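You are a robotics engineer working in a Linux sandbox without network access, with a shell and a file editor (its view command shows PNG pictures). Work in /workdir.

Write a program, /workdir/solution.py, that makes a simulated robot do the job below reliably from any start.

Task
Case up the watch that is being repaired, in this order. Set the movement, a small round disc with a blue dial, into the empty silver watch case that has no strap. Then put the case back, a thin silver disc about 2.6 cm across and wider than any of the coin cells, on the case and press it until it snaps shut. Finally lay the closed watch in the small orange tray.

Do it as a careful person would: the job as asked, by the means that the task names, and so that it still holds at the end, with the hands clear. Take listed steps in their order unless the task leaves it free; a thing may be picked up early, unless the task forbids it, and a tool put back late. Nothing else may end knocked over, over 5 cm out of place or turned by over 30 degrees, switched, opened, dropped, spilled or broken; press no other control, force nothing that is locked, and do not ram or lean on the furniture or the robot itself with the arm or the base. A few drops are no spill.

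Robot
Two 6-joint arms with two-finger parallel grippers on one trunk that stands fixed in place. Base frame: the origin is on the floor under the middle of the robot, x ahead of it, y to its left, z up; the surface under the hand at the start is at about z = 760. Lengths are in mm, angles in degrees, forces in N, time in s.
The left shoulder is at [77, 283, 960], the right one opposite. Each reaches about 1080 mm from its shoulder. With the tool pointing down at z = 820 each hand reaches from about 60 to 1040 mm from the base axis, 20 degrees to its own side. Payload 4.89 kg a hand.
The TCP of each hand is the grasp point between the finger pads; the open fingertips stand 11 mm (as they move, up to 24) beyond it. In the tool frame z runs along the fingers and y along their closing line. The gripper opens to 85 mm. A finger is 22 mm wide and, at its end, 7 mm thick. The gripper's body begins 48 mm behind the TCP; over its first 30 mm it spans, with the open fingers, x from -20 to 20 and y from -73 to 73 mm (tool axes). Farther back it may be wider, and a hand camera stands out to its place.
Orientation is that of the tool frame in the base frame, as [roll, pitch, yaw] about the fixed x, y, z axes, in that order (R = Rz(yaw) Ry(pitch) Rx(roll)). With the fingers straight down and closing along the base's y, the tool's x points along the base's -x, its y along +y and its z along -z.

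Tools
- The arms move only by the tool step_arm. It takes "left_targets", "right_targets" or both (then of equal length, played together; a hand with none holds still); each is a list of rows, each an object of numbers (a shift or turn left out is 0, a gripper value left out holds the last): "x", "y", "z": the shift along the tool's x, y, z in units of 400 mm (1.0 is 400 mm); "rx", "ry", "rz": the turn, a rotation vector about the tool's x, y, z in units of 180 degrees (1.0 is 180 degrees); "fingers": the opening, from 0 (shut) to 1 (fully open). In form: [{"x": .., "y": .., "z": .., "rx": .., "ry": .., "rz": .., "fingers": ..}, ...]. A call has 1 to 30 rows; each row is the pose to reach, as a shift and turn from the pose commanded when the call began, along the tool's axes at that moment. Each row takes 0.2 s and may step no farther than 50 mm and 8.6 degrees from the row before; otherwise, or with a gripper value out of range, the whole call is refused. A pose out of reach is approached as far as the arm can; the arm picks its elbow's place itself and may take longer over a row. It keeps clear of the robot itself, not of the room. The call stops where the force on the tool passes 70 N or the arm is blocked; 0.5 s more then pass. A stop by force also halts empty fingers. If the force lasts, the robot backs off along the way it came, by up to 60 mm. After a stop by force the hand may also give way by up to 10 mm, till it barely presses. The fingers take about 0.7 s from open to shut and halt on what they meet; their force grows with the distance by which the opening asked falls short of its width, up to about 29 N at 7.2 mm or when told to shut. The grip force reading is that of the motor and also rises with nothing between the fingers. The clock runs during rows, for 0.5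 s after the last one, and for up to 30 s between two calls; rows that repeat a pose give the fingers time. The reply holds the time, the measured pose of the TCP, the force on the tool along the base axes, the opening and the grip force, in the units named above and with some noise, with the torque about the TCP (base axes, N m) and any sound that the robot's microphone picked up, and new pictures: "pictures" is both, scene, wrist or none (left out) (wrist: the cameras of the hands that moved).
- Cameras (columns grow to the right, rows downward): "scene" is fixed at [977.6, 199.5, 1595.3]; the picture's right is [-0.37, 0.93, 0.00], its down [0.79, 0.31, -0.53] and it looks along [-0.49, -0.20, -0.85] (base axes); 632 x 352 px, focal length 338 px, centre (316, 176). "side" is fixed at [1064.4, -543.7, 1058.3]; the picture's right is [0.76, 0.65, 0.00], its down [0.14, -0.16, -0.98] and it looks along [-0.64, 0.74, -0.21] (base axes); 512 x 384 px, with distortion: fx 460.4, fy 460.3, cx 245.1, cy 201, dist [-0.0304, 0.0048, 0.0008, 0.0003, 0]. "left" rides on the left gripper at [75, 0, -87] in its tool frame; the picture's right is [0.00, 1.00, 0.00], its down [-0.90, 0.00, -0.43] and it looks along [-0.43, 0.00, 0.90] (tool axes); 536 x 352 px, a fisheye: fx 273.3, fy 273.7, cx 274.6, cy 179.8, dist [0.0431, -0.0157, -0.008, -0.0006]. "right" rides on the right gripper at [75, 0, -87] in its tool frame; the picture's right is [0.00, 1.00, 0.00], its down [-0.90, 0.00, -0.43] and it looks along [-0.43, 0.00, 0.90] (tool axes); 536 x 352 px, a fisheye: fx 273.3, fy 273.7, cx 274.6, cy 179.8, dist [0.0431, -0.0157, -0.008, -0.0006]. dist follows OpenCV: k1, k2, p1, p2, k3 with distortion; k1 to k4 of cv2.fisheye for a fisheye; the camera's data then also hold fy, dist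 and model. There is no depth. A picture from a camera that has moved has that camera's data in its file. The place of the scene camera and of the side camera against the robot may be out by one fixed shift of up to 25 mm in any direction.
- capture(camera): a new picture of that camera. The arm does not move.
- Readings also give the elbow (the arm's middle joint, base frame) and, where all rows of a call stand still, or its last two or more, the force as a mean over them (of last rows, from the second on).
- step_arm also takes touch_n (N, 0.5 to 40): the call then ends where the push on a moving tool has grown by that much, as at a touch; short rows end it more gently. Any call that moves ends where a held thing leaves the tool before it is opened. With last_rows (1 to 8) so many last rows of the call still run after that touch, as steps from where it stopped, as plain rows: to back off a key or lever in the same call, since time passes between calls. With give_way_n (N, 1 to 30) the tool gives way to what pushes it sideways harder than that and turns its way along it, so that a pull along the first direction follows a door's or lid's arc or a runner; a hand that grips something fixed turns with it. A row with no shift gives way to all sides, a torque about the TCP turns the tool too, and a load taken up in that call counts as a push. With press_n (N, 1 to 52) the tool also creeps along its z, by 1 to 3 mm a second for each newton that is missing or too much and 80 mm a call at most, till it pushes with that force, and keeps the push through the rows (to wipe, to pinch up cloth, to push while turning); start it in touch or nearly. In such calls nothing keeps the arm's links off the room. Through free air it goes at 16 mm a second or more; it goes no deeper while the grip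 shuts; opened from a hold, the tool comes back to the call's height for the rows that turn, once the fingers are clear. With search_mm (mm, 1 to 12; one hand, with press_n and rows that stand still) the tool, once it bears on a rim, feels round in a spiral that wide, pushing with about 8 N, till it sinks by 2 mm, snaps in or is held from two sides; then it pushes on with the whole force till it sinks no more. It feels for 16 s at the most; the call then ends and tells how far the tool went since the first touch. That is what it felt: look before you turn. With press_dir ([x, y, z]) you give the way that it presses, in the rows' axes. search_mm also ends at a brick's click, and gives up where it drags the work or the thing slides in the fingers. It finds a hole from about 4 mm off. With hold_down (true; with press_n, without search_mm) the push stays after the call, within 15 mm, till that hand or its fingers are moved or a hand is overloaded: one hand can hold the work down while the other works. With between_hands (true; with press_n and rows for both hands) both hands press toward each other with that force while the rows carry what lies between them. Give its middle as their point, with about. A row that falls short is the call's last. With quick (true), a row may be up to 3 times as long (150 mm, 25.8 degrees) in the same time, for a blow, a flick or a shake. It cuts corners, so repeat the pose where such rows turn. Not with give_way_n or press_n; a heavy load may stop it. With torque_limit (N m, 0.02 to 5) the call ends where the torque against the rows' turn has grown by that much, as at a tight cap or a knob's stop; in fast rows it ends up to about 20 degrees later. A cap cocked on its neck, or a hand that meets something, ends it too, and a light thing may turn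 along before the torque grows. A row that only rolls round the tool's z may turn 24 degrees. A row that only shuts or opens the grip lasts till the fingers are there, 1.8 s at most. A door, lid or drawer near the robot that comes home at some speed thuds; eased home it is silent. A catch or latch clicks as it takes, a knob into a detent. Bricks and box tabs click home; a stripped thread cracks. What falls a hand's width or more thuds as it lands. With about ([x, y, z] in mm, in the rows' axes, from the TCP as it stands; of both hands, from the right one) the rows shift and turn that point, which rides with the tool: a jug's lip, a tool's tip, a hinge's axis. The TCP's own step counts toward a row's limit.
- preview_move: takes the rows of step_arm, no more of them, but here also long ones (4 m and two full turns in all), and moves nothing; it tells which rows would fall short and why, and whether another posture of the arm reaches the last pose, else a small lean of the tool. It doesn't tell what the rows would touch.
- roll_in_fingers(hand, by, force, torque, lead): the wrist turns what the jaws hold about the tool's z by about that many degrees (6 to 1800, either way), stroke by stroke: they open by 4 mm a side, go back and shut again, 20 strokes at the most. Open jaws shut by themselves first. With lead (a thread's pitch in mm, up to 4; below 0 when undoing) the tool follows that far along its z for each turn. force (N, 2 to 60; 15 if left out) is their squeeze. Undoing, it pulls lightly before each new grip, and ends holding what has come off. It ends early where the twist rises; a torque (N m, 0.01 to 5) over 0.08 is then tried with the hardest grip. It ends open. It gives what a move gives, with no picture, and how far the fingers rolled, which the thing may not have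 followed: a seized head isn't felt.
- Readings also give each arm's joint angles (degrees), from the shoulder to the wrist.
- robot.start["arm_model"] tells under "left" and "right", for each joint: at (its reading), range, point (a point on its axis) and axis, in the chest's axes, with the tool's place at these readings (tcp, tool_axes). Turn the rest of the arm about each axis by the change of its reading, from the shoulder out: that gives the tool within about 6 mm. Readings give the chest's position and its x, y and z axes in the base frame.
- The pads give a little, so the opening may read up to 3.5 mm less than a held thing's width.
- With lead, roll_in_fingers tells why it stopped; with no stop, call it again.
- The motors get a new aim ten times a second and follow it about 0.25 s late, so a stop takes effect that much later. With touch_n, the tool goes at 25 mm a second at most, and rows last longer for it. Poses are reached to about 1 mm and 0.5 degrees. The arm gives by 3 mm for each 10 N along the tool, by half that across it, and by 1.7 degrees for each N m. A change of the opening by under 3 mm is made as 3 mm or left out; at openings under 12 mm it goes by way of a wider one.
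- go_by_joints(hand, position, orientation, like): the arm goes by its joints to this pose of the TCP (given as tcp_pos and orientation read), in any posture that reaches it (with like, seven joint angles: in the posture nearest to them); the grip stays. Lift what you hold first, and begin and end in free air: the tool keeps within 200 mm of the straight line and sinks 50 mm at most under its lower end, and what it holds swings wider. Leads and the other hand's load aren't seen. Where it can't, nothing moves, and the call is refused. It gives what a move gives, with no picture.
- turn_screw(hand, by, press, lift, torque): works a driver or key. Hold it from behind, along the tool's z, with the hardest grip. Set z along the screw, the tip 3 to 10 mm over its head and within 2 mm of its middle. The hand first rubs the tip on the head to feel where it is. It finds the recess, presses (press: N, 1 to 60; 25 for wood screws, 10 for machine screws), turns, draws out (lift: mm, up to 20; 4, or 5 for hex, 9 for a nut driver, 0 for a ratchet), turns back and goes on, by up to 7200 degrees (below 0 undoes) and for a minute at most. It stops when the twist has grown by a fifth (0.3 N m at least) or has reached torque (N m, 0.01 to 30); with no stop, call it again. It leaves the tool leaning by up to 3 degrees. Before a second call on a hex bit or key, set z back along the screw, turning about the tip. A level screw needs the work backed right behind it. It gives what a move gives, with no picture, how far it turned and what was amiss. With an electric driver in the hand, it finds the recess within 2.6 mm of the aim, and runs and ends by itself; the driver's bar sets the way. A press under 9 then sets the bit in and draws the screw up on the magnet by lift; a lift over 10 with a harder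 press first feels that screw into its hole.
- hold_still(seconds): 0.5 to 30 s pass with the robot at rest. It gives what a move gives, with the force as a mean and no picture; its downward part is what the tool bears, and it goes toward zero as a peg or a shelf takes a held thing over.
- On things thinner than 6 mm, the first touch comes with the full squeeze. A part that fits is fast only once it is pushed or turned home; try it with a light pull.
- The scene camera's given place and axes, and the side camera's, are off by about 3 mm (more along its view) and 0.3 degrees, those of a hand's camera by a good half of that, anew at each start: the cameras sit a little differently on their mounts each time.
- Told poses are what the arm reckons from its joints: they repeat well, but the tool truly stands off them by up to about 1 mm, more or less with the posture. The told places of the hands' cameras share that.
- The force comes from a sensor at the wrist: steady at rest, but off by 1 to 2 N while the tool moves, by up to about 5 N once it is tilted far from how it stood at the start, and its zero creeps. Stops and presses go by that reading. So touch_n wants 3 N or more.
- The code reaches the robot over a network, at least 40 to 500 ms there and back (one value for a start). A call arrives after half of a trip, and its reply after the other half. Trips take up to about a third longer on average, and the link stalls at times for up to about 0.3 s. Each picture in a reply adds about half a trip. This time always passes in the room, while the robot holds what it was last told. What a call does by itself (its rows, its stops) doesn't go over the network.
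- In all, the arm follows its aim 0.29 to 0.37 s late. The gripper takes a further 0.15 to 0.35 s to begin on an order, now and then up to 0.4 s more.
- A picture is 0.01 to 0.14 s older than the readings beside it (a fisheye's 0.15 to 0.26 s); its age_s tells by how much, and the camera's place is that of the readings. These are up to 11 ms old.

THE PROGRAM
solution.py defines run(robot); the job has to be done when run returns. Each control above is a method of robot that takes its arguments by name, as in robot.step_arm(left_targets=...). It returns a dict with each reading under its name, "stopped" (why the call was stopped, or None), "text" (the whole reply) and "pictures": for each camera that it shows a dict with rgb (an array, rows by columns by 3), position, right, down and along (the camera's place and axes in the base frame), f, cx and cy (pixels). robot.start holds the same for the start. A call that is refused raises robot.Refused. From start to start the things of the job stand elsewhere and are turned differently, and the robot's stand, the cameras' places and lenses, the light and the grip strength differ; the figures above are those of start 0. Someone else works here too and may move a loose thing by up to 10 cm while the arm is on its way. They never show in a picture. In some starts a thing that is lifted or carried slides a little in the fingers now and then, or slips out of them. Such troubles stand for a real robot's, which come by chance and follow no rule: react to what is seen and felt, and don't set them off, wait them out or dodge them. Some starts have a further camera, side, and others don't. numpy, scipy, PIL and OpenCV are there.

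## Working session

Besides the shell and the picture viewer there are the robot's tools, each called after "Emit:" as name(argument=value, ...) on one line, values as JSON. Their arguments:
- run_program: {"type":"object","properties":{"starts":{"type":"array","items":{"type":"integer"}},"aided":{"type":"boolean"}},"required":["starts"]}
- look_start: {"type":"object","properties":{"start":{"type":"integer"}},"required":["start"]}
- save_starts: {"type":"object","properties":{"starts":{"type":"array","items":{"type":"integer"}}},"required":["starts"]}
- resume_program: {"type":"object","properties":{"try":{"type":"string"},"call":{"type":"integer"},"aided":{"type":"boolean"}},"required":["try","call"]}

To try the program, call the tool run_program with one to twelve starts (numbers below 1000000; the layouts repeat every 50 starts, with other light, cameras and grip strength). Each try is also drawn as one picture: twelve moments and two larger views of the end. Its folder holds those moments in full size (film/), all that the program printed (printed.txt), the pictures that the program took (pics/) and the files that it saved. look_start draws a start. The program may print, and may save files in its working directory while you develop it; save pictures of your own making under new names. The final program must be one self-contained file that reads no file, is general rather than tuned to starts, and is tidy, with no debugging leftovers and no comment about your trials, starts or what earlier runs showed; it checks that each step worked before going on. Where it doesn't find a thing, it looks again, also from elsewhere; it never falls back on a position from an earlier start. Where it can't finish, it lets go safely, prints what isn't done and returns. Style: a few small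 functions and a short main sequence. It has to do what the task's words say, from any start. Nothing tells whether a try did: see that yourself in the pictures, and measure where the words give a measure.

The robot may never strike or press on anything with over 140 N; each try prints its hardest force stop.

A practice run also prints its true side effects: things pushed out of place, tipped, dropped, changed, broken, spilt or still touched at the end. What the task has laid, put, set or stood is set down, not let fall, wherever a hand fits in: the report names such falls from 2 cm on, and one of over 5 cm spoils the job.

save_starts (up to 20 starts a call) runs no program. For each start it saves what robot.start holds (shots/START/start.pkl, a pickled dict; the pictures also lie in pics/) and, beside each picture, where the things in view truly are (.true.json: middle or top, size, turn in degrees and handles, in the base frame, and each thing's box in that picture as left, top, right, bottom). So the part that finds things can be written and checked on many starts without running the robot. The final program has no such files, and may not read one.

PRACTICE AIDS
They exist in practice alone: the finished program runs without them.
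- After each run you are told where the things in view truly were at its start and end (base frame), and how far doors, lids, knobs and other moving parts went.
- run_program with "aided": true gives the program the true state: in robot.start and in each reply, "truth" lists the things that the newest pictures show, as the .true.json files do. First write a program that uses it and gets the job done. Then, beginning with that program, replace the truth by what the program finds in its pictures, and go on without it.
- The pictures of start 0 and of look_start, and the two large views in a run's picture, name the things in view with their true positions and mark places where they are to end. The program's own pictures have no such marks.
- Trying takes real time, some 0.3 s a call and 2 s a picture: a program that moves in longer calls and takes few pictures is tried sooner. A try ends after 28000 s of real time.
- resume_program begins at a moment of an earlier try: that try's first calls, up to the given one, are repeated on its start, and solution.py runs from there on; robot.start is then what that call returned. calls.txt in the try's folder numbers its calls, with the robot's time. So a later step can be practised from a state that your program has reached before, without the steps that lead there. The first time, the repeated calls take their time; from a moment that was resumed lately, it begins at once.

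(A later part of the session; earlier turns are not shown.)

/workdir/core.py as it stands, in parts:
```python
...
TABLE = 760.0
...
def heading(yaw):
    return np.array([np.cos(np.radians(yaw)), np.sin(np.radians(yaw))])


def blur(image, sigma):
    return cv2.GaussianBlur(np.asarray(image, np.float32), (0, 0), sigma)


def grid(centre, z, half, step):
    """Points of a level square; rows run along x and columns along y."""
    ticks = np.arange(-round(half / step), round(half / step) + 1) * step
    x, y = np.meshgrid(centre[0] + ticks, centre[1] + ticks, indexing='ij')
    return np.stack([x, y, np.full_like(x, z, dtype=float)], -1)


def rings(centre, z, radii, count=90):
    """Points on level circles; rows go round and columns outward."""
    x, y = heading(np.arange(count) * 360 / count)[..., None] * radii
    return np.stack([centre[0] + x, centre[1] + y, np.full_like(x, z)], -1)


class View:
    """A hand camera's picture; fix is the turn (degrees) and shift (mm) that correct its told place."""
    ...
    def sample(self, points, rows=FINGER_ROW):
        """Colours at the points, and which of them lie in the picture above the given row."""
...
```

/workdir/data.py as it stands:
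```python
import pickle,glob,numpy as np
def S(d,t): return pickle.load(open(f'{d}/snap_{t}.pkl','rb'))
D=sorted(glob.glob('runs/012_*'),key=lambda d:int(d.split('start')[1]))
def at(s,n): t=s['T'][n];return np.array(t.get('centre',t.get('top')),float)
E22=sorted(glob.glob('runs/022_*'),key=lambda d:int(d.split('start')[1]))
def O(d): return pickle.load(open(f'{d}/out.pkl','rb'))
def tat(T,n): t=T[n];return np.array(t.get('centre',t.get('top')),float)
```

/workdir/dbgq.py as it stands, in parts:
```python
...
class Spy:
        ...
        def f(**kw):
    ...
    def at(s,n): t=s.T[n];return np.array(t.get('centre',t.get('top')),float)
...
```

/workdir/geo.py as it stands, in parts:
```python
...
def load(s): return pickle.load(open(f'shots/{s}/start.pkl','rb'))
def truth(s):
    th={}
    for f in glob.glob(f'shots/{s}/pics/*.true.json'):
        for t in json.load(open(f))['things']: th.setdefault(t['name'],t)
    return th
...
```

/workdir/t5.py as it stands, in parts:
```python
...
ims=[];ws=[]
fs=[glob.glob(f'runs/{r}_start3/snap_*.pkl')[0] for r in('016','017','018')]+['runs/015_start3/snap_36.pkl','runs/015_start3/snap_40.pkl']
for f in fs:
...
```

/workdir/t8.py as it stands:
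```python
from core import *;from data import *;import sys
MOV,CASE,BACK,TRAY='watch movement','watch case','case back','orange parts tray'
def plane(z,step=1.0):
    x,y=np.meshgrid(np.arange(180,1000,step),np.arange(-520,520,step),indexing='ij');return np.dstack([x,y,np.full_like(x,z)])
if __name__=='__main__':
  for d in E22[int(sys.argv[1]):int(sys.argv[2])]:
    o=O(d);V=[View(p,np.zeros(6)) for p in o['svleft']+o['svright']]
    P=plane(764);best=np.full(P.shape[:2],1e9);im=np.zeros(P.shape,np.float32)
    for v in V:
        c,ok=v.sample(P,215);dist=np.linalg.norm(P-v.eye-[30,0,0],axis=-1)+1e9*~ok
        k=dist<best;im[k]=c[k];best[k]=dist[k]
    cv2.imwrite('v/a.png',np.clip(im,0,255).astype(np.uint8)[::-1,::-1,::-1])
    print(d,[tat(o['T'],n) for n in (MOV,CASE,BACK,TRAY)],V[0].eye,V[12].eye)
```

View /workdir/v/a.png

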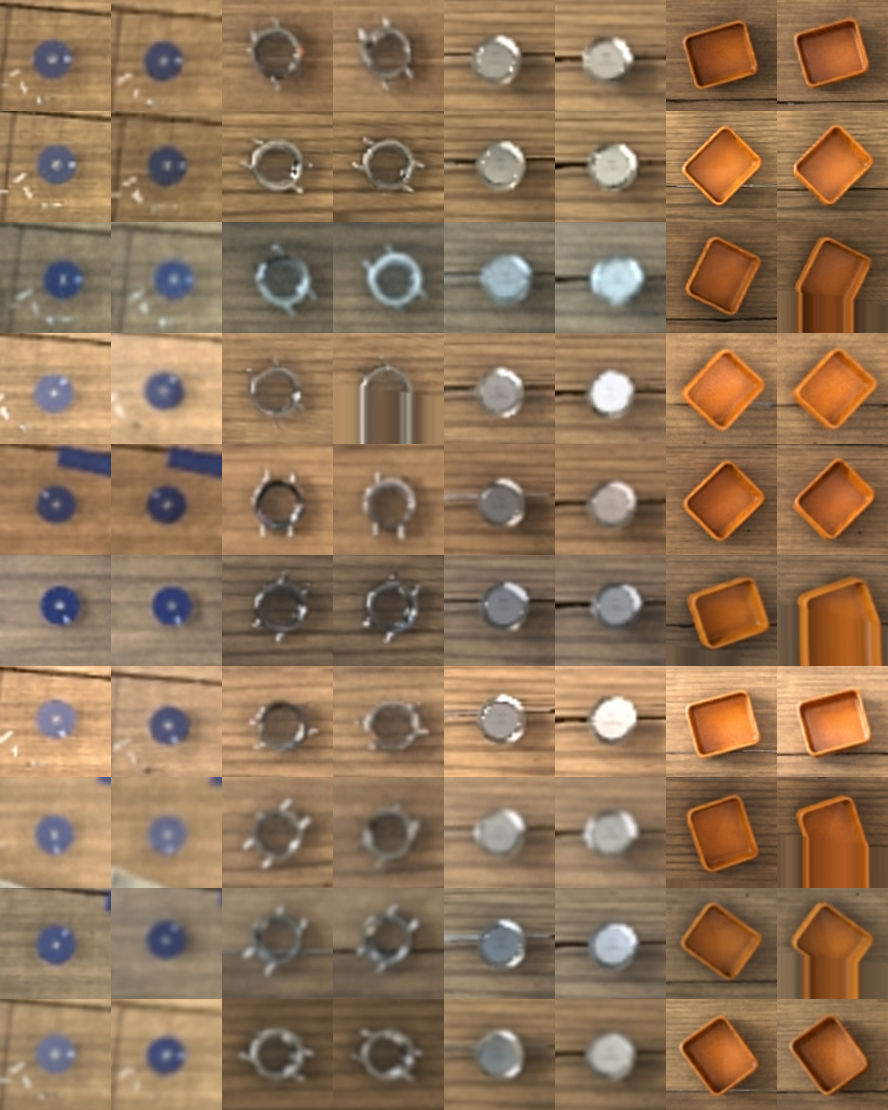

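```bash
cd /workdir; cat > t10.py <<'E'
from t8 import *;import time
np.set_printoptions(precision=2,suppress=True,linewidth=200)
def tint(c): return np.log((c[...,0]*0.75+c[...,1]*0.25+8)/(c[...,2]+8))
def wood(v):
    c,ok=v.sample(grid(v.eye+[90,0,0],TABLE,150,3),200);t=tint(c[ok]);m=np.median(t)
    for _ in range(8): m=np.median(t[np.abs(t-m)<0.15])
    return np.median(c[ok][np.abs(t-m)<0.15],0)
def mosaic(V,z):
    P=plane(z);tot=np.zeros(P.shape,np.float32);W=np.full(P.shape[:2],1e-9,np.float32)
    for v in V:
        i=np.abs(P[:,0,0]-v.eye[0]-100)<200;j=np.abs(P[0,:,1]-v.eye[1])<360;k=np.ix_(i,j)
        c,ok=v.sample(P[k]);w=ok*np.exp(-((P[k][...,:2]-v.eye[:2]-[30,0])**2).sum(-1)/130**2)
        tot[k]+=w[...,None]*c/wood(v)*[150,110,75];W[k]+=w
    return tot/W[...,None]
def match(t,inner,outer,margin=8):
    n=int(outer+margin);r=np.hypot(*np.mgrid[-n:n+1,-n:n+1])
    T=blur((r<outer)&(r>=inner),1.5);m=(r<=n).astype(np.float32);m/=m.sum()
    T=(T-(T*m).sum());f=lambda a,k:cv2.filter2D(a,-1,k.astype(np.float32))
    gain=f(t,T*m)/(T*T*m).sum();var=f(t*t,m)-f(t,m)**2
    return gain*np.sqrt((T*T*m).sum()/(np.maximum(var,0)+0.02**2)),gain
def peaks(s,n=4):
    s=s.copy();out=[]
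    for _ in range(n):
        k=np.unravel_index(s.argmax(),s.shape);out.append(k);cv2.circle(s,k[::-1],20,-9,-1)
    return out
if __name__=='__main__':
  for d in E22:
    o=O(d);V=[View(p,np.zeros(6)) for p in o['svleft']+o['svright']];t0=time.time()
    M=mosaic(V,766);t=-tint(M).astype(np.float32);print(d,round(time.time()-t0,1))
    cv2.imwrite(f'v/mos{d.split("start")[1]}.png',np.clip(M,0,255).astype(np.uint8)[::-1,::-1,::-1])
    for n,a,b in ((MOV,0,10.5),(BACK,0,13),(CASE,10.5,14)):
        s,g=match(t,a,b);p=tat(o['T'],n)
        print('  ',n[-8:],' '.join(f"{'*' if np.hypot(k[0]+180-p[0],k[1]-520-p[1])<6 else ''}({k[0]+180},{k[1]-520}) {s[k]:.2f} g{g[k]:.2f} |" for k in peaks(s,5)))
E
python t10.py
```

```text
runs/022_start7 1.2
   movement *(814,111) 0.99 g0.70 | (999,130) 0.81 g0.54 | (364,221) 0.81 g0.29 | (761,323) 0.79 g0.41 | (797,-255) 0.76 g0.26 |
   ase back *(363,222) 0.96 g0.34 | (814,111) 0.92 g0.59 | (797,-256) 0.92 g0.34 | (761,322) 0.84 g0.41 | (551,-200) 0.77 g0.21 |
   tch case *(421,-79) 0.80 g0.37 | (827,-367) 0.49 g0.57 | (827,-417) 0.48 g0.40 | (797,-256) 0.47 g0.30 | (846,384) 0.47 g0.18 |
runs/022_start9 1.3
   movement *(817,109) 0.99 g0.70 | (764,320) 0.81 g0.43 | (366,219) 0.80 g0.31 | (706,443) 0.77 g0.11 | (794,-254) 0.76 g0.27 |
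   ase back *(366,219) 0.97 g0.37 | (795,-255) 0.92 g0.35 | (817,109) 0.92 g0.58 | (764,319) 0.85 g0.42 | (549,-200) 0.79 g0.23 |
   tch case *(279,84) 0.81 g0.43 | (825,-365) 0.50 g0.55 | (825,-414) 0.50 g0.42 | (794,-255) 0.47 g0.31 | (366,220) 0.46 g0.30 |
runs/022_start10 1.2
   movement *(815,155) 0.99 g0.73 | (797,-205) 0.79 g0.28 | (765,381) 0.77 g0.31 | (364,267) 0.77 g0.21 | (716,300) 0.75 g0.37 |
   ase back *(365,267) 0.93 g0.28 | (797,-205) 0.92 g0.33 | (815,155) 0.91 g0.61 | (552,-151) 0.84 g0.24 | (764,381) 0.83 g0.30 |
   tch case *(315,129) 0.67 g0.31 | (827,-366) 0.50 g0.43 | (365,267) 0.50 g0.27 | (827,-316) 0.49 g0.56 | (822,-233) 0.46 g0.23 |
runs/022_start15 1.1
   movement *(859,50) 0.99 g0.64 | (413,169) 0.85 g0.33 | (560,0) 0.75 g0.20 | (817,337) 0.74 g0.15 | (560,-37) 0.73 g0.19 |
   ase back *(413,169) 0.98 g0.38 | (860,50) 0.92 g0.54 | (817,337) 0.87 g0.19 | (845,-307) 0.84 g0.31 | (825,255) 0.76 g0.47 |
   tch case *(449,82) 0.82 g0.44 | (577,-185) 0.57 g0.18 | (895,332) 0.54 g0.18 | (875,-467) 0.51 g0.38 | (845,-308) 0.50 g0.33 |
runs/022_start18 1.1
   movement *(806,5) 0.98 g0.73 | (364,169) 0.84 g0.32 | (704,394) 0.81 g0.13 | (509,-1) 0.76 g0.19 | (758,253) 0.76 g0.36 |
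   ase back *(363,169) 0.97 g0.38 | (806,5) 0.90 g0.61 | (794,-308) 0.86 g0.32 | (758,252) 0.82 g0.40 | (549,-249) 0.76 g0.21 |
   tch case *(465,171) 0.81 g0.43 | (794,-308) 0.51 g0.33 | (825,-418) 0.48 g0.47 | (825,-469) 0.48 g0.38 | (845,331) 0.45 g0.18 |
runs/022_start20 1.1
   movement *(647,264) 0.97 g0.86 | (369,217) 0.84 g0.26 | (710,441) 0.82 g0.10 | (767,317) 0.81 g0.40 | (795,-261) 0.74 g0.21 |
   ase back *(368,217) 0.96 g0.30 | (795,-261) 0.90 g0.29 | (647,264) 0.89 g0.71 | (767,316) 0.85 g0.40 | (825,-373) 0.81 g0.38 |
   tch case *(281,60) 0.79 g0.33 | (825,-373) 0.55 g0.44 | (550,-207) 0.49 g0.22 | (795,-261) 0.49 g0.27 | (825,-423) 0.49 g0.35 |
runs/022_start21 1.2
   movement *(819,52) 0.98 g0.58 | (367,168) 0.87 g0.34 | (510,-2) 0.80 g0.21 | (770,338) 0.77 g0.18 | (512,34) 0.75 g0.22 |
   ase back *(367,168) 0.97 g0.38 | (819,52) 0.93 g0.51 | (770,338) 0.89 g0.21 | (793,-309) 0.87 g0.33 | (763,252) 0.82 g0.36 |
   tch case *(310,-145) 0.78 g0.34 | (525,-187) 0.62 g0.25 | (823,-469) 0.50 g0.40 | (793,-309) 0.50 g0.33 | (824,-419) 0.47 g0.39 |
runs/022_start32 1.1
   movement *(799,127) 0.99 g0.62 | (999,146) 0.83 g0.51 | (765,385) 0.83 g0.33 | (796,-204) 0.81 g0.26 | (365,270) 0.79 g0.23 |
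   ase back *(365,270) 0.93 g0.29 | (796,-204) 0.93 g0.31 | (799,127) 0.93 g0.53 | (764,385) 0.86 g0.32 | (550,-150) 0.82 g0.20 |
   tch case *(288,251) 0.74 g0.29 | (826,-367) 0.51 g0.41 | (826,-317) 0.50 g0.49 | (624,19) 0.48 g0.18 | (822,-232) 0.47 g0.20 |
runs/022_start36 1.2
   movement *(810,32) 0.98 g0.67 | (365,169) 0.83 g0.25 | (706,393) 0.81 g0.11 | (761,251) 0.81 g0.39 | (999,112) 0.74 g0.33 |
   ase back *(365,169) 0.96 g0.30 | (810,32) 0.92 g0.57 | (798,-305) 0.86 g0.28 | (761,251) 0.84 g0.41 | (828,-414) 0.80 g0.31 |
   tch case *(380,-54) 0.73 g0.27 | (798,-305) 0.52 g0.29 | (828,-414) 0.51 g0.34 | (554,-252) 0.48 g0.23 | (828,-463) 0.47 g0.30 |
runs/022_start39 1.1
   movement *(816,60) 0.99 g0.62 | (365,170) 0.82 g0.30 | (549,-248) 0.77 g0.22 | (720,203) 0.72 g0.46 | (516,205) 0.72 g0.62 |
   ase back *(365,170) 0.97 g0.37 | (816,60) 0.92 g0.53 | (794,-308) 0.87 g0.32 | (770,339) 0.85 g0.16 | (549,-249) 0.77 g0.22 |
   tch case *(295,15) 0.79 g0.36 | (847,333) 0.51 g0.16 | (824,-467) 0.50 g0.39 | (824,-418) 0.49 g0.42 | (794,-308) 0.49 g0.32 |
```

View /workdir/v/mos20.png

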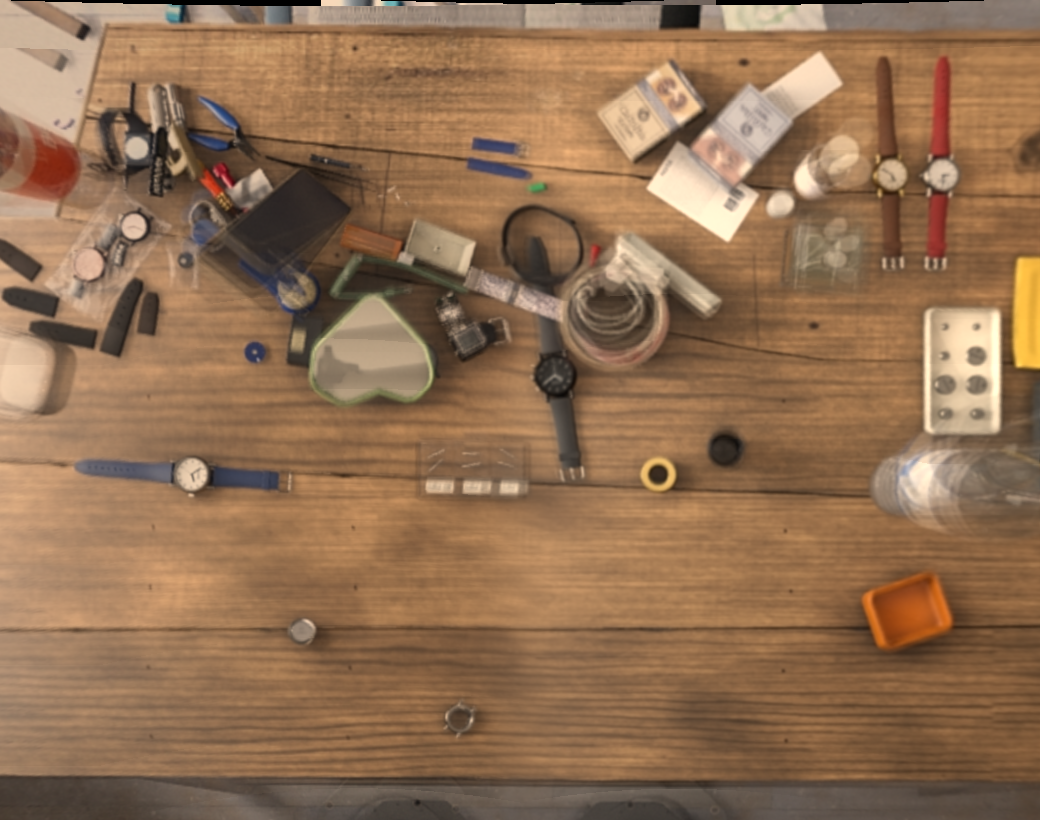

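```bash
cd /workdir; python - <<'E'
from data import *
import json
o=O(E22[5]);
for n,t in o['T'].items(): print(n,{k:v for k,v in t.items() if k not in('name','box','boxes','camera')})
E
```

```text
watch movement {'centre': [645.0, 268.0, 762.0], 'size': [21.0, 21.0, 5.0], 'yaw': 24.0, 'tilt': 0, 'foot_top_z': [760.0, 765.0]}
watch case well {'top': [279.0, 62.0, 763.0], 'size': [23.0, 23.0], 'yaw': 73.0}
watch case {'centre': [279.0, 62.0, 763.0], 'size': [37.0, 27.0, 7.0], 'yaw': 151.0, 'tilt': 0, 'foot_top_z': [760.0, 767.0]}
orange parts tray {'top': [389.0, -378.0, 763.0], 'size': [60.0, 50.0], 'yaw': 113.0}
blue watch short strap {'centre': [518.0, 277.0, 762.0], 'moves': 'turns', 'axis': [-1.0, 0.07, 0.0], 'pivot': [521.0, 309.0, 764.0], 'now': -0.0, 'shut_open': [-100.0, 35.0]}
stopped watch {'centre': [520.0, 330.0, 765.0], 'size': [41.0, 46.0, 10.0], 'yaw': 176.0, 'tilt': 0, 'foot_top_z': [760.0, 770.0]}
cell box lid {'centre': [656.0, 216.0, 781.0], 'moves': 'turns', 'axis': [-0.14, -0.99, 0.0], 'pivot': [631.0, 219.0, 781.0], 'now': -0.0, 'shut_open': [0.0, 150.0]}
lid {'centre': [515.0, -375.0, 970.0], 'size': [32.0, 32.0, 13.0], 'yaw': 90.0, 'tilt': 0, 'foot_top_z': [963.0, 976.0]}
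press lever {'centre': [739.0, 266.0, 850.0], 'moves': 'turns', 'axis': [-0.79, 0.62, 0.0], 'pivot': [697.0, 213.0, 850.0], 'now': 0.0, 'shut_open': [-59.0, 7.0]}
heart mirror {'centre': [646.0, 151.0, 773.0], 'size': [118.0, 108.0, 16.0], 'yaw': 90.0, 'tilt': 5, 'foot_top_z': [760.0, 787.0]}
cell box {'centre': [656.0, 216.0, 770.0], 'size': [30.0, 50.0, 20.0], 'yaw': 82.0, 'tilt': 0, 'foot_top_z': [760.0, 780.0]}
press ram {'centre': [705.0, 224.0, 801.0], 'moves': 'slides', 'axis': [0.0, 0.0, -1.0], 'now': 0.0, 'shut_open': [-14.0, 2.0]}
blue watch long strap {'centre': [526.0, 394.0, 762.0], 'moves': 'turns', 'axis': [1.0, -0.07, 0.0], 'pivot': [523.0, 351.0, 764.0], 'now': -0.1, 'shut_open': [-100.0, 35.0]}
case press {'centre': [719.0, 241.0, 808.0], 'size': [87.0, 43.0, 96.0], 'yaw': 52.0, 'tilt': 0, 'foot_top_z': [760.0, 856.0]}
mobile phone {'centre': [761.0, 228.0, 826.0], 'size': [70.0, 168.0, 10.0], 'yaw': 51.0, 'tilt': 48, 'foot_top_z': [760.0, 893.0]}
case back {'centre': [365.0, 220.0, 771.0], 'size': [26.0, 26.0, 1.0], 'yaw': 90.0, 'tilt': 0, 'foot_top_z': [770.0, 771.0]}
eyeglass loupe {'centre': [550.0, -200.0, 776.0], 'size': [35.0, 35.0, 32.0], 'yaw': 90.0, 'tilt': 0, 'foot_top_z': [760.0, 792.0]}
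movement holder {'centre': [525.0, -135.0, 765.0], 'size': [34.0, 34.0, 11.0], 'yaw': 90.0, 'tilt': 0, 'foot_top_z': [760.0, 771.0]}
water bottle {'centre': [515.0, -375.0, 866.0], 'size': [64.0, 64.0, 213.0], 'yaw': 90.0, 'tilt': 0, 'foot_top_z': [760.0, 973.0]}
tape roll {'centre': [683.0, -98.0, 784.0], 'size': [94.0, 94.0, 48.0], 'yaw': 90.0, 'tilt': 0, 'foot_top_z': [760.0, 808.0]}
black watch short strap {'centre': [567.0, -42.0, 762.0], 'moves': 'turns', 'axis': [-0.16, 0.99, 0.0], 'pivot': [601.0, -36.0, 764.0], 'now': 0.6, 'shut_open': [-100.0, 35.0]}
display stand {'centre': [697.0, -125.0, 794.0], 'size': [113.0, 93.0, 53.0], 'yaw': 52.0, 'tilt': 0, 'foot_top_z': [768.0, 821.0]}
black chronograph {'centre': [624.0, -31.0, 766.0], 'size': [45.0, 51.0, 12.0], 'yaw': 99.0, 'tilt': 0, 'foot_top_z': [760.0, 772.0]}
scent bottle {'centre': [740.0, -284.0, 809.0], 'size': [54.0, 56.0, 98.0], 'yaw': 85.0, 'tilt': 0, 'foot_top_z': [760.0, 858.0]}
bar box lid {'centre': [529.0, 50.0, 777.0], 'moves': 'turns', 'axis': [0.0, -1.0, 0.0], 'pivot': [498.0, 50.0, 777.0], 'now': -0.0, 'shut_open': [0.0, 170.0]}
mesh strap {'centre': [692.0, -29.0, 764.0], 'size': [33.0, 21.0, 2.0], 'yaw': 70.0, 'tilt': 1, 'foot_top_z': [763.0, 765.0]}
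oil bottle {'centre': [817.0, -284.0, 811.0], 'size': [35.0, 35.0, 103.0], 'yaw': 170.0, 'tilt': 0, 'foot_top_z': [760.0, 863.0]}
mint pack lid {'centre': [831.0, -190.0, 771.0], 'moves': 'turns', 'axis': [-0.66, -0.75, 0.0], 'pivot': [841.0, -199.0, 760.0], 'now': -0.0, 'shut_open': [0.0, 130.0]}
cigarette pack {'centre': [866.0, -221.0, 771.0], 'size': [56.0, 67.0, 22.0], 'yaw': 48.0, 'tilt': 0, 'foot_top_z': [760.0, 782.0]}
clove pack lid {'centre': [906.0, -158.0, 771.0], 'moves': 'turns', 'axis': [0.81, 0.59, 0.0], 'pivot': [898.0, -148.0, 760.0], 'now': 0.0, 'shut_open': [0.0, 130.0]}
paper receipt {'centre': [809.0, -179.0, 760.0], 'corners': [[759.0, -204.0, 760.0], [807.0, -235.0, 760.0], [860.0, -153.0, 760.0], [812.0, -122.0, 760.0]], 'top_z': 761.0, 'own_corners': [[759.0, -204.0, 760.0], [807.0, -235.0, 760.0], [860.0, -153.0, 760.0], [812.0, -122.0, 760.0]], 'lies_open': 1.0}
frosted cap {'centre': [794.0, -254.0, 772.0], 'size': [22.0, 22.0, 24.0], 'yaw': 90.0, 'tilt': 0, 'foot_top_z': [760.0, 784.0]}
paper slip {'centre': [905.0, -266.0, 760.0], 'corners': [[860.0, -237.0, 760.0], [918.0, -319.0, 760.0], [950.0, -296.0, 760.0], [893.0, -214.0, 760.0]], 'top_z': 761.0, 'own_corners': [[918.0, -319.0, 760.0], [950.0, -296.0, 760.0], [893.0, -214.0, 760.0], [860.0, -237.0, 760.0]], 'lies_open': 1.0}
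red nozzle {'centre': [745.0, -69.0, 764.0], 'size': [22.0, 10.0, 9.0], 'yaw': 155.0, 'tilt': 0, 'foot_top_z': [760.0, 769.0]}
fitness band {'centre': [753.0, -20.0, 769.0], 'size': [81.0, 77.0, 18.0], 'yaw': 82.0, 'tilt': 5, 'foot_top_z': [757.0, 782.0]}
parts tray {'centre': [389.0, -378.0, 769.0], 'size': [70.0, 60.0, 18.0], 'yaw': 109.0, 'tilt': 0, 'foot_top_z': [760.0, 778.0]}
plastic beaker {'centre': [515.0, -460.0, 815.0], 'size': [86.0, 84.0, 110.0], 'yaw': 90.0, 'tilt': 0, 'foot_top_z': [760.0, 870.0]}
spring bar box {'centre': [528.0, 50.0, 768.0], 'size': [110.0, 60.0, 16.0], 'yaw': 90.0, 'tilt': 0, 'foot_top_z': [760.0, 776.0]}
button cell {'centre': [587.0, -419.0, 767.0], 'size': [11.0, 11.0, 5.0], 'yaw': 130.0, 'tilt': 0, 'foot_top_z': [764.0, 769.0]}
cleaner cover {'centre': [593.0, -740.0, 861.0], 'moves': 'turns', 'axis': [0.0, -1.0, 0.0], 'pivot': [529.0, -740.0, 861.0], 'now': -0.0, 'shut_open': [0.0, 100.0]}
tester arm {'centre': [547.0, -535.0, 819.0], 'moves': 'turns', 'axis': [0.0, 1.0, 0.0], 'pivot': [521.0, -535.0, 800.0], 'now': -0.0, 'shut_open': [0.0, 36.0]}
ultrasonic cleaner {'centre': [602.0, -740.0, 809.0], 'size': [180.0, 150.0, 98.0], 'yaw': 90.0, 'tilt': 0, 'foot_top_z': [760.0, 858.0]}
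cell tester {'centre': [565.0, -555.0, 783.0], 'size': [100.0, 110.0, 47.0], 'yaw': 90.0, 'tilt': 0, 'foot_top_z': [760.0, 807.0]}
ultrasonic cleaner plug {'centre': [565.0, -919.0, 835.0], 'size': [36.0, 40.0, 43.0], 'yaw': -180.0, 'tilt': 90, 'foot_top_z': [815.0, 855.0]}
grey screwdriver {'centre': [835.0, 182.0, 763.0], 'size': [61.0, 7.0, 6.0], 'yaw': 80.0, 'tilt': 30, 'foot_top_z': [758.0, 768.0]}
tweezer leaf {'centre': [830.0, 210.0, 764.0], 'moves': 'turns', 'axis': [0.0, 0.0, -1.0], 'pivot': [837.0, 245.0, 764.0], 'now': -0.0, 'shut_open': [0.0, 4.0]}
black tweezers {'centre': [823.0, 201.0, 764.0], 'size': [116.0, 4.0, 8.0], 'yaw': 75.0, 'tilt': 0, 'foot_top_z': [760.0, 769.0]}
used tissue {'centre': [795.0, 259.0, 771.0], 'corners': [[772.0, 238.0, 772.0], [779.0, 230.0, 763.0], [829.0, 262.0, 765.0], [806.0, 294.0, 779.0]], 'top_z': 792.0, 'own_corners': [[829.0, 262.0, 765.0], [806.0, 294.0, 779.0], [788.0, 239.0, 792.0], [779.0, 230.0, 763.0]], 'lies_open': 0.62}
empty lighter {'centre': [752.0, 143.0, 765.0], 'size': [76.0, 23.0, 10.0], 'yaw': 73.0, 'tilt': 0, 'foot_top_z': [760.0, 769.0]}
stand foot {'centre': [748.0, 85.0, 771.0], 'size': [66.0, 37.0, 12.0], 'yaw': 71.0, 'tilt': 10, 'foot_top_z': [759.0, 784.0]}
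green watch {'centre': [719.0, 177.0, 772.0], 'size': [43.0, 10.0, 24.0], 'yaw': 145.0, 'tilt': 1, 'foot_top_z': [760.0, 784.0]}
red screwdriver {'centre': [800.0, 282.0, 765.0], 'size': [75.0, 12.0, 14.0], 'yaw': 37.0, 'tilt': 30, 'foot_top_z': [755.0, 775.0]}
green watch short strap {'centre': [703.0, 143.0, 772.0], 'moves': 'turns', 'axis': [0.01, 0.01, -1.0], 'pivot': [700.0, 185.0, 772.0], 'now': -0.0, 'shut_open': [-25.0, 70.0]}
green watch long strap {'centre': [725.0, 109.0, 771.0], 'moves': 'turns', 'axis': [-0.01, -0.01, 1.0], 'pivot': [738.0, 162.0, 772.0], 'now': -0.0, 'shut_open': [-25.0, 70.0]}
black watch head {'centre': [635.0, 106.0, 766.0], 'size': [45.0, 51.0, 12.0], 'yaw': 120.0, 'tilt': 0, 'foot_top_z': [760.0, 772.0]}
bracelet watch {'centre': [670.0, 65.0, 773.0], 'size': [67.0, 30.0, 25.0], 'yaw': 28.0, 'tilt': 0, 'foot_top_z': [760.0, 785.0]}
```

```bash
cd /workdir; cat > t11.py <<'E'
from t8 import *;import time
np.set_printoptions(precision=2,suppress=True,linewidth=200)
def stereo(first,second,step=1.5,half=400,n=64):
    way=(second.eye-first.eye)[:2];base=np.linalg.norm(way);along=way/base;across=np.array([-along[1],along[0]])
    a,b=np.meshgrid(np.arange(-half-n*step,half,step),np.arange(-half,half,step))
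    plane=np.dstack([first.eye[:2]+[60,0]+a[...,None]*along+b[...,None]*across,np.full_like(a,TABLE-15)])
    (i1,o1),(i2,o2)=first.sample(plane,215),second.sample(plane,215)
    i2=i2*(i1[o1&o2].mean(0)/i2[o1&o2].mean(0))
    m=cv2.StereoSGBM_create(0,n,5,P1=8*3*25,P2=32*3*25,uniquenessRatio=15,speckleWindowSize=60,speckleRange=1,disp12MaxDiff=1)
    d=m.compute(np.clip(i1,0,255).astype(np.uint8),np.clip(i2,0,255).astype(np.uint8))/16
    cols=np.clip(np.arange(d.shape[1])-np.rint(d).astype(int),0,d.shape[1]-1)
    g=blur(i1.mean(-1),0.8);tex=np.abs(cv2.Sobel(g,cv2.CV_32F,1,0))/8>2.5
    ok=(d>0)&cv2.erode(o1.astype(np.uint8),np.ones((7,7))).astype(bool)&np.take_along_axis(cv2.erode(o2.astype(np.uint8),np.ones((7,7))).astype(bool),cols,1)&tex
    share=(d[ok]*step/(d[ok]*step+base))[:,None]
    return plane[ok]+share*(first.eye-plane[ok])
from scipy.spatial import cKDTree
def cloud(pairs,votes=2,rad=5):
    C=[np.unique(np.rint(P[P[:,2]>TABLE+10]/3),axis=0)*3 for P in (stereo(*p,n=80) for p in pairs)]
    A=np.vstack(C);cnt=sum(np.isfinite(cKDTree(c).query(A,distance_upper_bound=rad)[0]) for c in C if len(c))
    return A,cnt
def draw(P):
    H=np.zeros((410,520));ij=np.rint((P[:,:2]-[180,-520])/2).astype(int);k=(ij>=0).all(1)&(ij<H.shape).all(1)
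    np.maximum.at(H,tuple(ij[k].T),P[k,2]-740);H=cv2.dilate(H,np.ones((2,2)))
    hm=cv2.applyColorMap(np.clip(H,0,255).astype(np.uint8),cv2.COLORMAP_TURBO);hm[H==0]=0
    return hm[::-1,::-1]
if __name__=='__main__':
  out=[]
  for d in [E22[int(a)] for a in sys.argv[1:]]:
    o=O(d);pairs=[]
    for k in ('svleft','svright'):
        V=[View(p,np.zeros(6)) for p in o[k]];pairs+=list(zip(V,V[1:]))
    t=time.time();A,cnt=cloud(pairs);print(time.time()-t,len(A),[(cnt>=k).sum() for k in (2,3)])
    out.append(np.hstack([draw(A[cnt>=k]) for k in (1,2,3)]))
  cv2.imwrite('v/a.png',np.vstack(out))
E
python t11.py 5 2 8
```

```text
4.760138273239136 97709 [np.int64(83968), np.int64(72670)]
4.670149803161621 86257 [np.int64(73689), np.int64(62616)]
4.496103763580322 80021 [np.int64(67838), np.int64(57765)]
```

View /workdir/v/a.png

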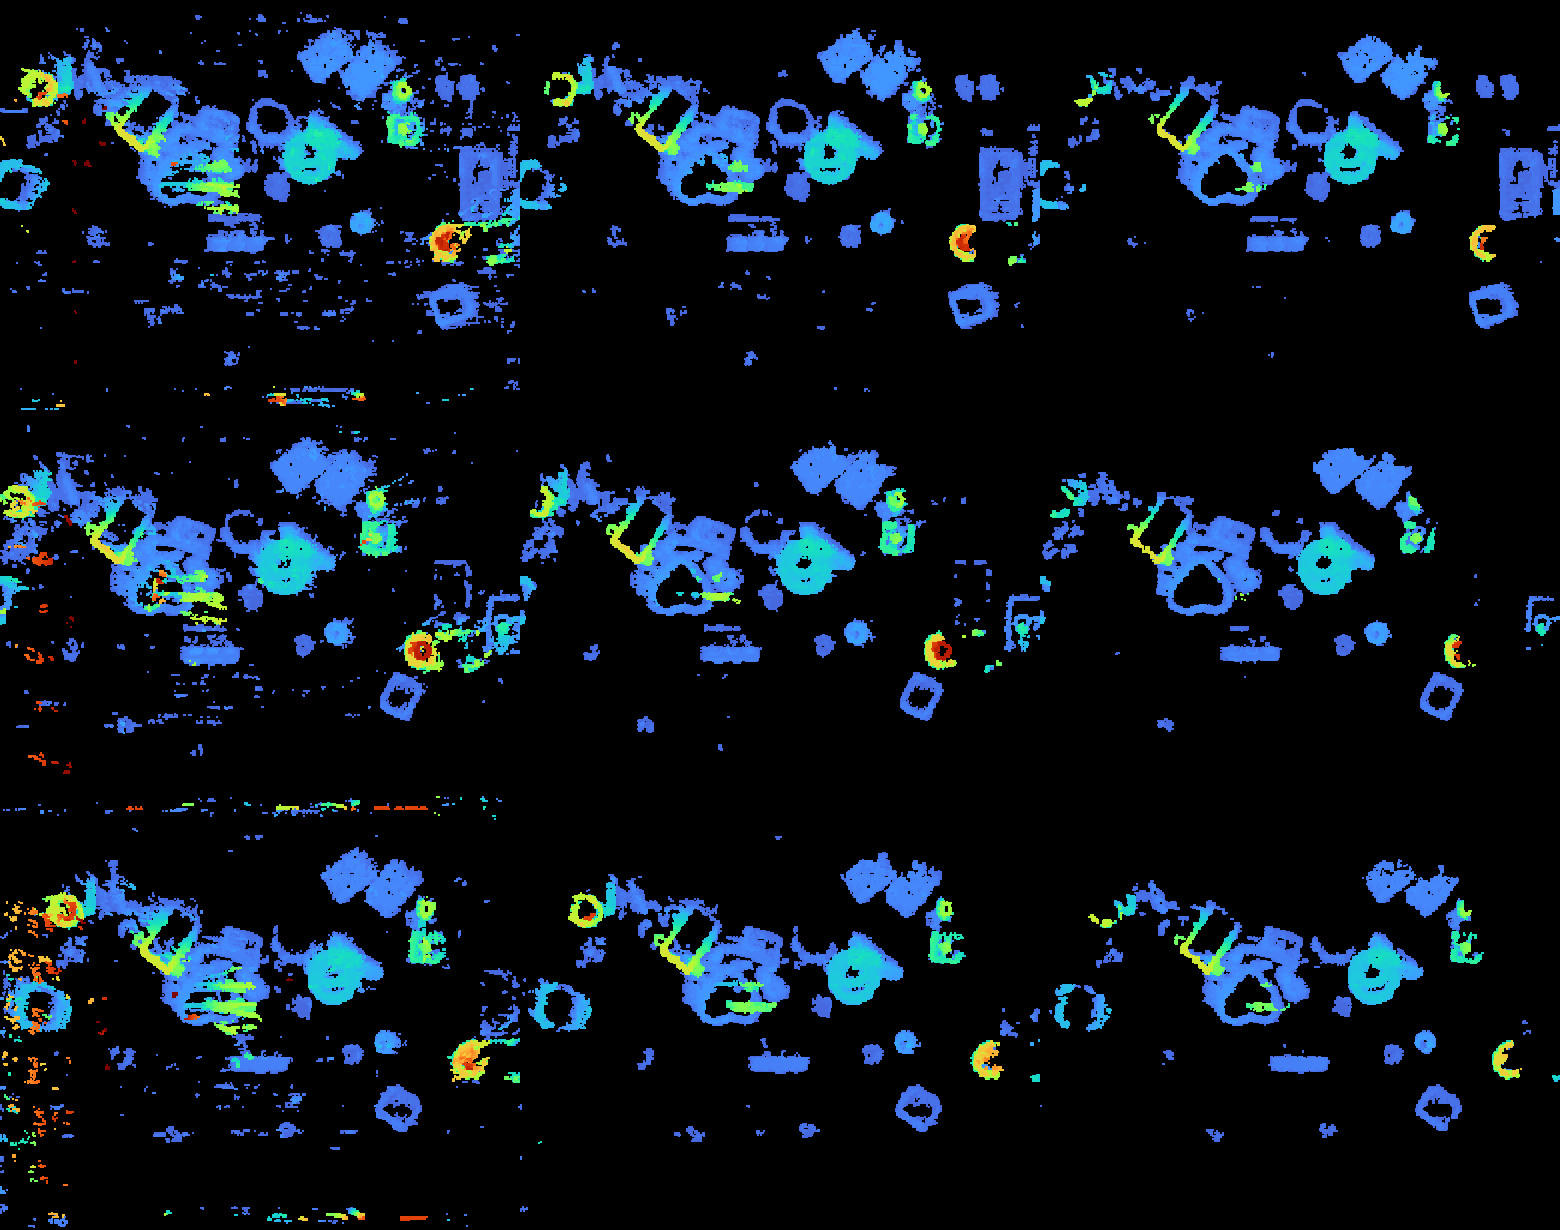

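```bash
cd /workdir; cat runs/021_start4/printed.txt | cut -c1-260; ls runs/021_start4; grep -n "left the\|stopped" runs/021_start4/calls.txt | head; sed -n 1,5p runs/021_start4/calls.txt | cut -c1-300
```

```text
calibrated [-0.12  0.11 -0.06 -0.8   0.68  0.58] 0.08 784.05
measured [818.3  157.07] 10.59 0.0
MOVED watch movement [817. 159. 762.] [906. 129. 762.]
measured [905.55 127.53] 10.72 0.74
PICK watch movement touch 784.5500000000001 w 21.1 [905.8 127.8 784.4] 38.8
   !! 37 stopped in row 4 (left hand): the held thing left the tool; the commanded pose is now the measured one []
measured [454.63 263.87] 13.67 0.94
   T 42 c movement [901.0, 132.0, 762.0] y102.0 t0 [760.0, 765.0] | tch case [455.0, 264.0, 763.0] y140.0 t0 [760.0, 767.0]
  in hand [-1.85 -1.21] 11.1 0.3 0.0
touch 791.14 [456.8 264.8 790.9]
measured [454.38 263.86] 13.59 0.94
   T 56 after movement [901.0, 132.0, 762.0] y102.0 t0 [760.0, 765.0] | tch case [455.0, 264.0, 763.0] y140.0 t0 [760.0, 767.0] | ase back [365.0, 270.0, 771.0] y90.0 t0 [770.0, 771.0]
measured [364.53 269.76] 13.25 0.74
PICK case back touch 783.77 w 25.7 [364.3 269.1 791. ] 39.1
measured [454.72 263.94] 13.59 0.91
   T 75 c ase back [485.0, 238.0, 785.0] y50.0 t0 [784.0, 785.0] | tch case [455.0, 264.0, 763.0] y140.0 t0 [760.0, 767.0]
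  in hand [-0.1 -0.2] 13.25 1.0 25.7
touch 790.78 [455.2 264.5 790.6]
measured [454.86 264.19] 13.72 0.73
   T 92 after movement [901.0, 132.0, 762.0] y102.0 t0 [760.0, 765.0] | tch case [455.0, 264.0, 763.0] y142.0 t0 [760.0, 767.0] | ase back [455.0, 264.0, 769.0] y50.0 t0 [768.0, 769.0]
top 793.64
   !! 107 None ['heard: snap']
PRESS 11 [1.6, -1.1, 44.3] [455.1 264.4 792.2] [454.86 264.19] True
   T 110 pressed movement [901.0, 132.0, 762.0] y102.0 t0 [760.0, 765.0] | tch case [453.0, 265.0, 763.0] y141.0 t0 [760.0, 767.0] | ase back [453.0, 265.0, 768.0] y50.0 t0 [767.0, 768.0]
measured [452.69 264.75] 13.7 0.82
PICK watch case touch 783.02 w 26.9 [452.4 265.4 785. ] 39.2
   !! 125 stopped in row 8 (left hand): the held thing left the tool; the commanded pose is now the measured one []
tray touch 788.34 0.0
   T 134 end movement [901.0, 132.0, 762.0] y102.0 t0 [760.0, 765.0] | tch case [374.0, 69.0, 763.0] y173.0 t0 [760.0, 767.0] | ase back [374.0, 69.0, 768.0] y81.0 t0 [767.0, 768.0]
{'name': 'orange parts tray', 'top': [320.0, -78.0, 763.0], 'size': [60.0, 50.0], 'yaw': -63.0}
calls.txt
film
film.png
pics
printed.txt
snap_11.pkl
snap_110.pkl
snap_114.pkl
snap_117.pkl
snap_126.pkl
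snap_13.pkl
snap_134.pkl
snap_15.pkl
snap_22.pkl
snap_25.pkl
snap_28.pkl
snap_31.pkl
snap_39.pkl
snap_42.pkl
snap_56.pkl
snap_60.pkl
snap_63.pkl
snap_7.pkl
snap_72.pkl
snap_75.pkl
snap_9.pkl
snap_92.pkl
solution.py
1 1.2 s step_arm
2 2.8 s step_arm
3 6.9 s step_arm
4 10.1 s step_arm
5 12.2 s step_arm
```

```bash
cd /workdir; for s in runs/021_*; do echo $s; grep -i "MOVED\|in hand\|PRESS\|PICK\|touch\|top" $s/printed.txt | cut -c1-170; done; python - <<'E'
import pickle
s=pickle.load(open('shots/0/start.pkl','rb'))
for j in s['arm_model']['left'].get('joints',[]): print(j)
print({k:v for k,v in s['arm_model']['left'].items() if k!='joints'})
E
```

```text
runs/021_start0
PICK watch movement touch 783.9599999999999 w 21.1 [865.6 107.8 784.2] 28.6
  in hand [-0.91 -0.41] 10.6 0.96 20.8
touch 791.24 [ 453.7 -135.   791. ]
PICK case back touch 783.4799999999999 w 25.6 [413.3 218.7 790.1] 29.1
  in hand [ 0.12 -1.36] 13.07 1.0 25.6
touch 790.72 [ 452.9 -133.7  790.6]
top 793.65
PRESS 13 [0.6, 0.4, 40.6] [ 452.8 -135.9  792. ] [ 452.46 -135.7 ] True
   T 103 pressed movement [451.0, -132.0, 765.0] y63.0 t6 [760.0, 769.0] | tch case [451.0, -132.0, 763.0] y-48.0 t0 [760.0, 767.0] | ase back [451.0, -132.0, 768.0] y39.
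PICK watch case touch 782.9499999999999 w 26.9 [ 449.2 -131.9  784.8] 28.8
tray touch 789.0600000000001 26.9
{'name': 'orange parts tray', 'top': [457.0, -41.0, 763.0], 'size': [60.0, 50.0], 'yaw': 86.0}
runs/021_start1
PICK watch movement touch 784.22 w 21.1 [817.7 109.2 784.4] 34.6
  in hand [0.49 0.96] 10.81 1.0 21.1
touch 791.02 [382.6 306.4 790.9]
PICK case back touch 783.67 w 25.6 [365.5 221.6 790.7] 34.8
  in hand [0.32 1.45] 13.2 1.0 25.6
touch 790.63 [382.3 307.1 790.6]
top 793.4499999999999
   !! 91 stopped in row 3 (left hand): the force on the tool passed its limit at 70 N (the readings are from after the stop); the commanded pose is now the measured one [
PRESS 10 [-0.2, 0.9, 2.1] [383.9 308.7 791.9] [382.98 308.54] True
   T 94 pressed movement [382.0, 307.0, 765.0] y51.0 t6 [761.0, 768.0] | tch case [382.0, 307.0, 763.0] y105.0 t0 [760.0, 767.0] | ase back [382.0, 307.0, 768.0] y15.0 t0
PICK watch case touch 783.23 w 26.7 [383.1 307.3 784.8] 35.0
tray touch 788.88 26.7
{'name': 'orange parts tray', 'top': [380.0, -202.0, 763.0], 'size': [60.0, 50.0], 'yaw': -163.0}
runs/021_start2
PICK watch movement touch 784.39 w 21.2 [818.1 107.  784.6] 34.1
  in hand [-0.1   0.48] 10.9 0.98 21.2
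touch 791.3 [276.2 117.9 791.3]
PICK case back touch 783.7 w 25.6 [365.2 218.8 790.7] 34.2
  in hand [ 0.58 -0.66] 13.25 1.0 25.6
touch 791.05 [276.  119.5 790.9]
top 793.9
   !! 96 stopped in row 3 (left hand): the force on the tool passed its limit at 70 N (the readings are from after the stop); the commanded pose is now the measured one [
PRESS 8 [-0.3, -0.6, 1.8] [276.7 119.  792.7] [276.48 119.3 ] True
   T 99 pressed movement [277.0, 120.0, 765.0] y45.0 t6 [761.0, 769.0] | tch case [277.0, 120.0, 763.0] y-74.0 t0 [760.0, 767.0] | ase back [277.0, 120.0, 768.0] y15.0 t0
PICK watch case touch 782.89 w 27.2 [276.3 121.3 784.7] 33.9
tray touch 788.9499999999999 27.2
{'name': 'orange parts tray', 'top': [277.0, -192.0, 763.0], 'size': [60.0, 50.0], 'yaw': -114.0}
runs/021_start4
MOVED watch movement [817. 159. 762.] [906. 129. 762.]
PICK watch movement touch 784.5500000000001 w 21.1 [905.8 127.8 784.4] 38.8
   !! 37 stopped in row 4 (left hand): the held thing left the tool; the commanded pose is now the measured one []
  in hand [-1.85 -1.21] 11.1 0.3 0.0
touch 791.14 [456.8 264.8 790.9]
PICK case back touch 783.77 w 25.7 [364.3 269.1 791. ] 39.1
  in hand [-0.1 -0.2] 13.25 1.0 25.7
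touch 790.78 [455.2 264.5 790.6]
top 793.64
PRESS 11 [1.6, -1.1, 44.3] [455.1 264.4 792.2] [454.86 264.19] True
   T 110 pressed movement [901.0, 132.0, 762.0] y102.0 t0 [760.0, 765.0] | tch case [453.0, 265.0, 763.0] y141.0 t0 [760.0, 767.0] | ase back [453.0, 265.0, 768.0] y50.0 
PICK watch case touch 783.02 w 26.9 [452.4 265.4 785. ] 39.2
   !! 125 stopped in row 8 (left hand): the held thing left the tool; the commanded pose is now the measured one []
tray touch 788.34 0.0
{'name': 'orange parts tray', 'top': [320.0, -78.0, 763.0], 'size': [60.0, 50.0], 'yaw': -63.0}
runs/021_start5
PICK watch movement touch 783.53 w 21.2 [817.3  57.  783.8] 23.5
  in hand [ 0.83 -0.19] 10.7 1.0 21.2
touch 791.0300000000001 [472.8 163.5 790.7]
PICK case back touch 782.93 w 25.6 [366.3 168.8 789.8] 23.4
  in hand [0.68 0.81] 13.03 1.0 25.6
touch 790.65 [472.6 162.1 790.5]
top 793.34
PRESS 12 [-2.2, 1.4, 46.4] [474.9 163.2 791.9] [474.56 163.51] True
   T 94 pressed movement [470.0, 166.0, 765.0] y49.0 t7 [761.0, 769.0] | tch case [470.0, 166.0, 763.0] y-69.0 t0 [760.0, 767.0] | ase back [470.0, 166.0, 768.0] y26.0 t0
PICK watch case touch 783.19 w 27.3 [470.3 165.9 785. ] 23.9
tray touch 789.03 27.3
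{'name': 'orange parts tray', 'top': [332.0, -158.0, 763.0], 'size': [60.0, 50.0], 'yaw': -32.0}
runs/021_start6
PICK watch movement touch 784.09 w 21.2 [811.6  82.4 784.3] 38.5
  in hand [-0.53 -0.75] 10.89 0.98 21.2
touch 791.19 [444.4 218.7 791.1]
PICK case back touch 783.2 w 25.5 [363.7 218.7 790.1] 37.7
  in hand [-0.11 -1.43] 13.08 1.0 25.5
touch 790.82 [443.5 219.5 790.7]
top 793.59
PRESS 12 [-2.1, 0.0, 46.3] [444.1 218.  791.8] [443.73 218.08] True
   T 97 pressed movement [441.0, 219.0, 765.0] y174.0 t6 [760.0, 769.0] | tch case [441.0, 219.0, 763.0] y-36.0 t0 [760.0, 767.0] | ase back [441.0, 219.0, 768.0] y53.0 t
PICK watch case touch 782.8299999999999 w 26.9 [440.9 219.9 785. ] 37.5
tray touch 788.8 26.9
{'name': 'orange parts tray', 'top': [364.0, 12.0, 763.0], 'size': [60.0, 50.0], 'yaw': -71.0}
{'at': [-7.02, 23.69, 0.0, 84.63, 108.34, 90.0, -7.02], 'range': [[-170.0, 170.0], [-95.0, 112.0], [0.0, 0.0], [2.0, 164.0], [-66.0, 273.0], [-170.0, 170.0], [-175.0, 175.0]], 'point': [[60.0, 420.0, 0.0], [76.9, 283.0, 0.0], [76.9, 283.0, 0.0], [230.3, 433.9, 389.2], [599.7, 479.4, 266.0], [615.2, 353.3, 266.0], [714.5, 365.5, 166.0]], 'axis': [[0.0, 0.0, -1.0], [-0.1222, 0.9925, 0.0], [0.0, 0.0, 0.0], [-0.1222, 0.9925, 0.0], [0.1222, -0.9925, 0.0], [0.9925, 0.1222, 0.0003], [-0.0003, -0.0001, 1.0]], 'slides': [False, False, False, False, False, False, False], 'tcp': [714.5, 365.6, 24.0], 'tool_axes': [[-1.0, 0.0001, -0.0003], [0.0001, 1.0, 0.0001], [0.0003, 0.0001, -1.0]]}
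```

```bash
cd /workdir; cat > t12.py <<'E'
from t10 import *
import glob,pickle
def snaps():
    for d in sorted(glob.glob('runs/012_*')+glob.glob('runs/021_*')):
        for f in sorted(glob.glob(d+'/snap_*.pkl')):
            s=pickle.load(open(f,'rb'))
            if isinstance(s,dict) and 'pic' in s and 'T' in s: yield f,s
if __name__=='__main__':
  ims=[]
  for f,s in snaps():
    if CASE not in s['T']: continue
    p=at(s,CASE);v=View(s['pic'],np.zeros(6))
    if v.eye[2]>990 or not v.sample(rings(p,765,np.array([20.])))[1].all() or np.linalg.norm(v.eye[:2]-p[:2])>80: continue
    y=s['T'][CASE]['yaw'];g=grid([0,0],765,26,0.5);g[...,:2]=p[:2]+g[...,:1]*heading(y)+g[...,1:2]*heading(y+90)
    im=np.clip(v.sample(g)[0]/wood(v)*[150,120,95],0,255).astype(np.uint8)[::-1,::-1,::-1].copy();cv2.putText(im,str(int(v.eye[2])),(2,12),0,0.4,(0,255,255));ims.append(im)
  print(len(ims));ims=ims[:70]
  while len(ims)%10: ims.append(ims[0]*0)
  cv2.imwrite('v/a.png',np.vstack([np.hstack(ims[i:i+10]) for i in range(0,len(ims),10)]))
E
python t12.py
python - <<'E'
from geo import *
for s in range(40):
    T=truth(s)
    try:
        c=np.array(T['watch case']['centre'][:2]);t=np.array(T['orange parts tray']['top'][:2])
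    except KeyError: continue
    d=lambda p,sg:int(np.linalg.norm(p-[60,420*sg]))
    print(s,(max(d(c,1),d(t,1)),max(d(c,-1),d(t,-1))),end='; ')
E
```

```text
85
0 (679, 548); 1 (699, 794); 2 (649, 581); 3 (621, 567); 4 (559, 789); 5 (638, 714); 6 (508, 744); 7 (701, 495); 8 (575, 752); 9 (460, 619); 10 (790, 608); 11 (842, 566); 12 (559, 537); 13 (694, 427); 14 (605, 642); 15 (836, 636); 16 (820, 497); 17 (896, 474); 18 (803, 718); 19 (494, 591); 20 (863, 529); 21 (639, 454); 22 (608, 724); 23 (536, 660); 24 (646, 673); 25 (508, 557); 26 (860, 693); 27 (500, 576); 28 (767, 786); 29 (686, 452); 30 (589, 654); 31 (515, 687); 32 (758, 709); 33 (477, 654); 34 (553, 571); 35 (783, 539); 36 (785, 484); 37 (648, 558); 38 (835, 490); 39 (601, 494); 
```

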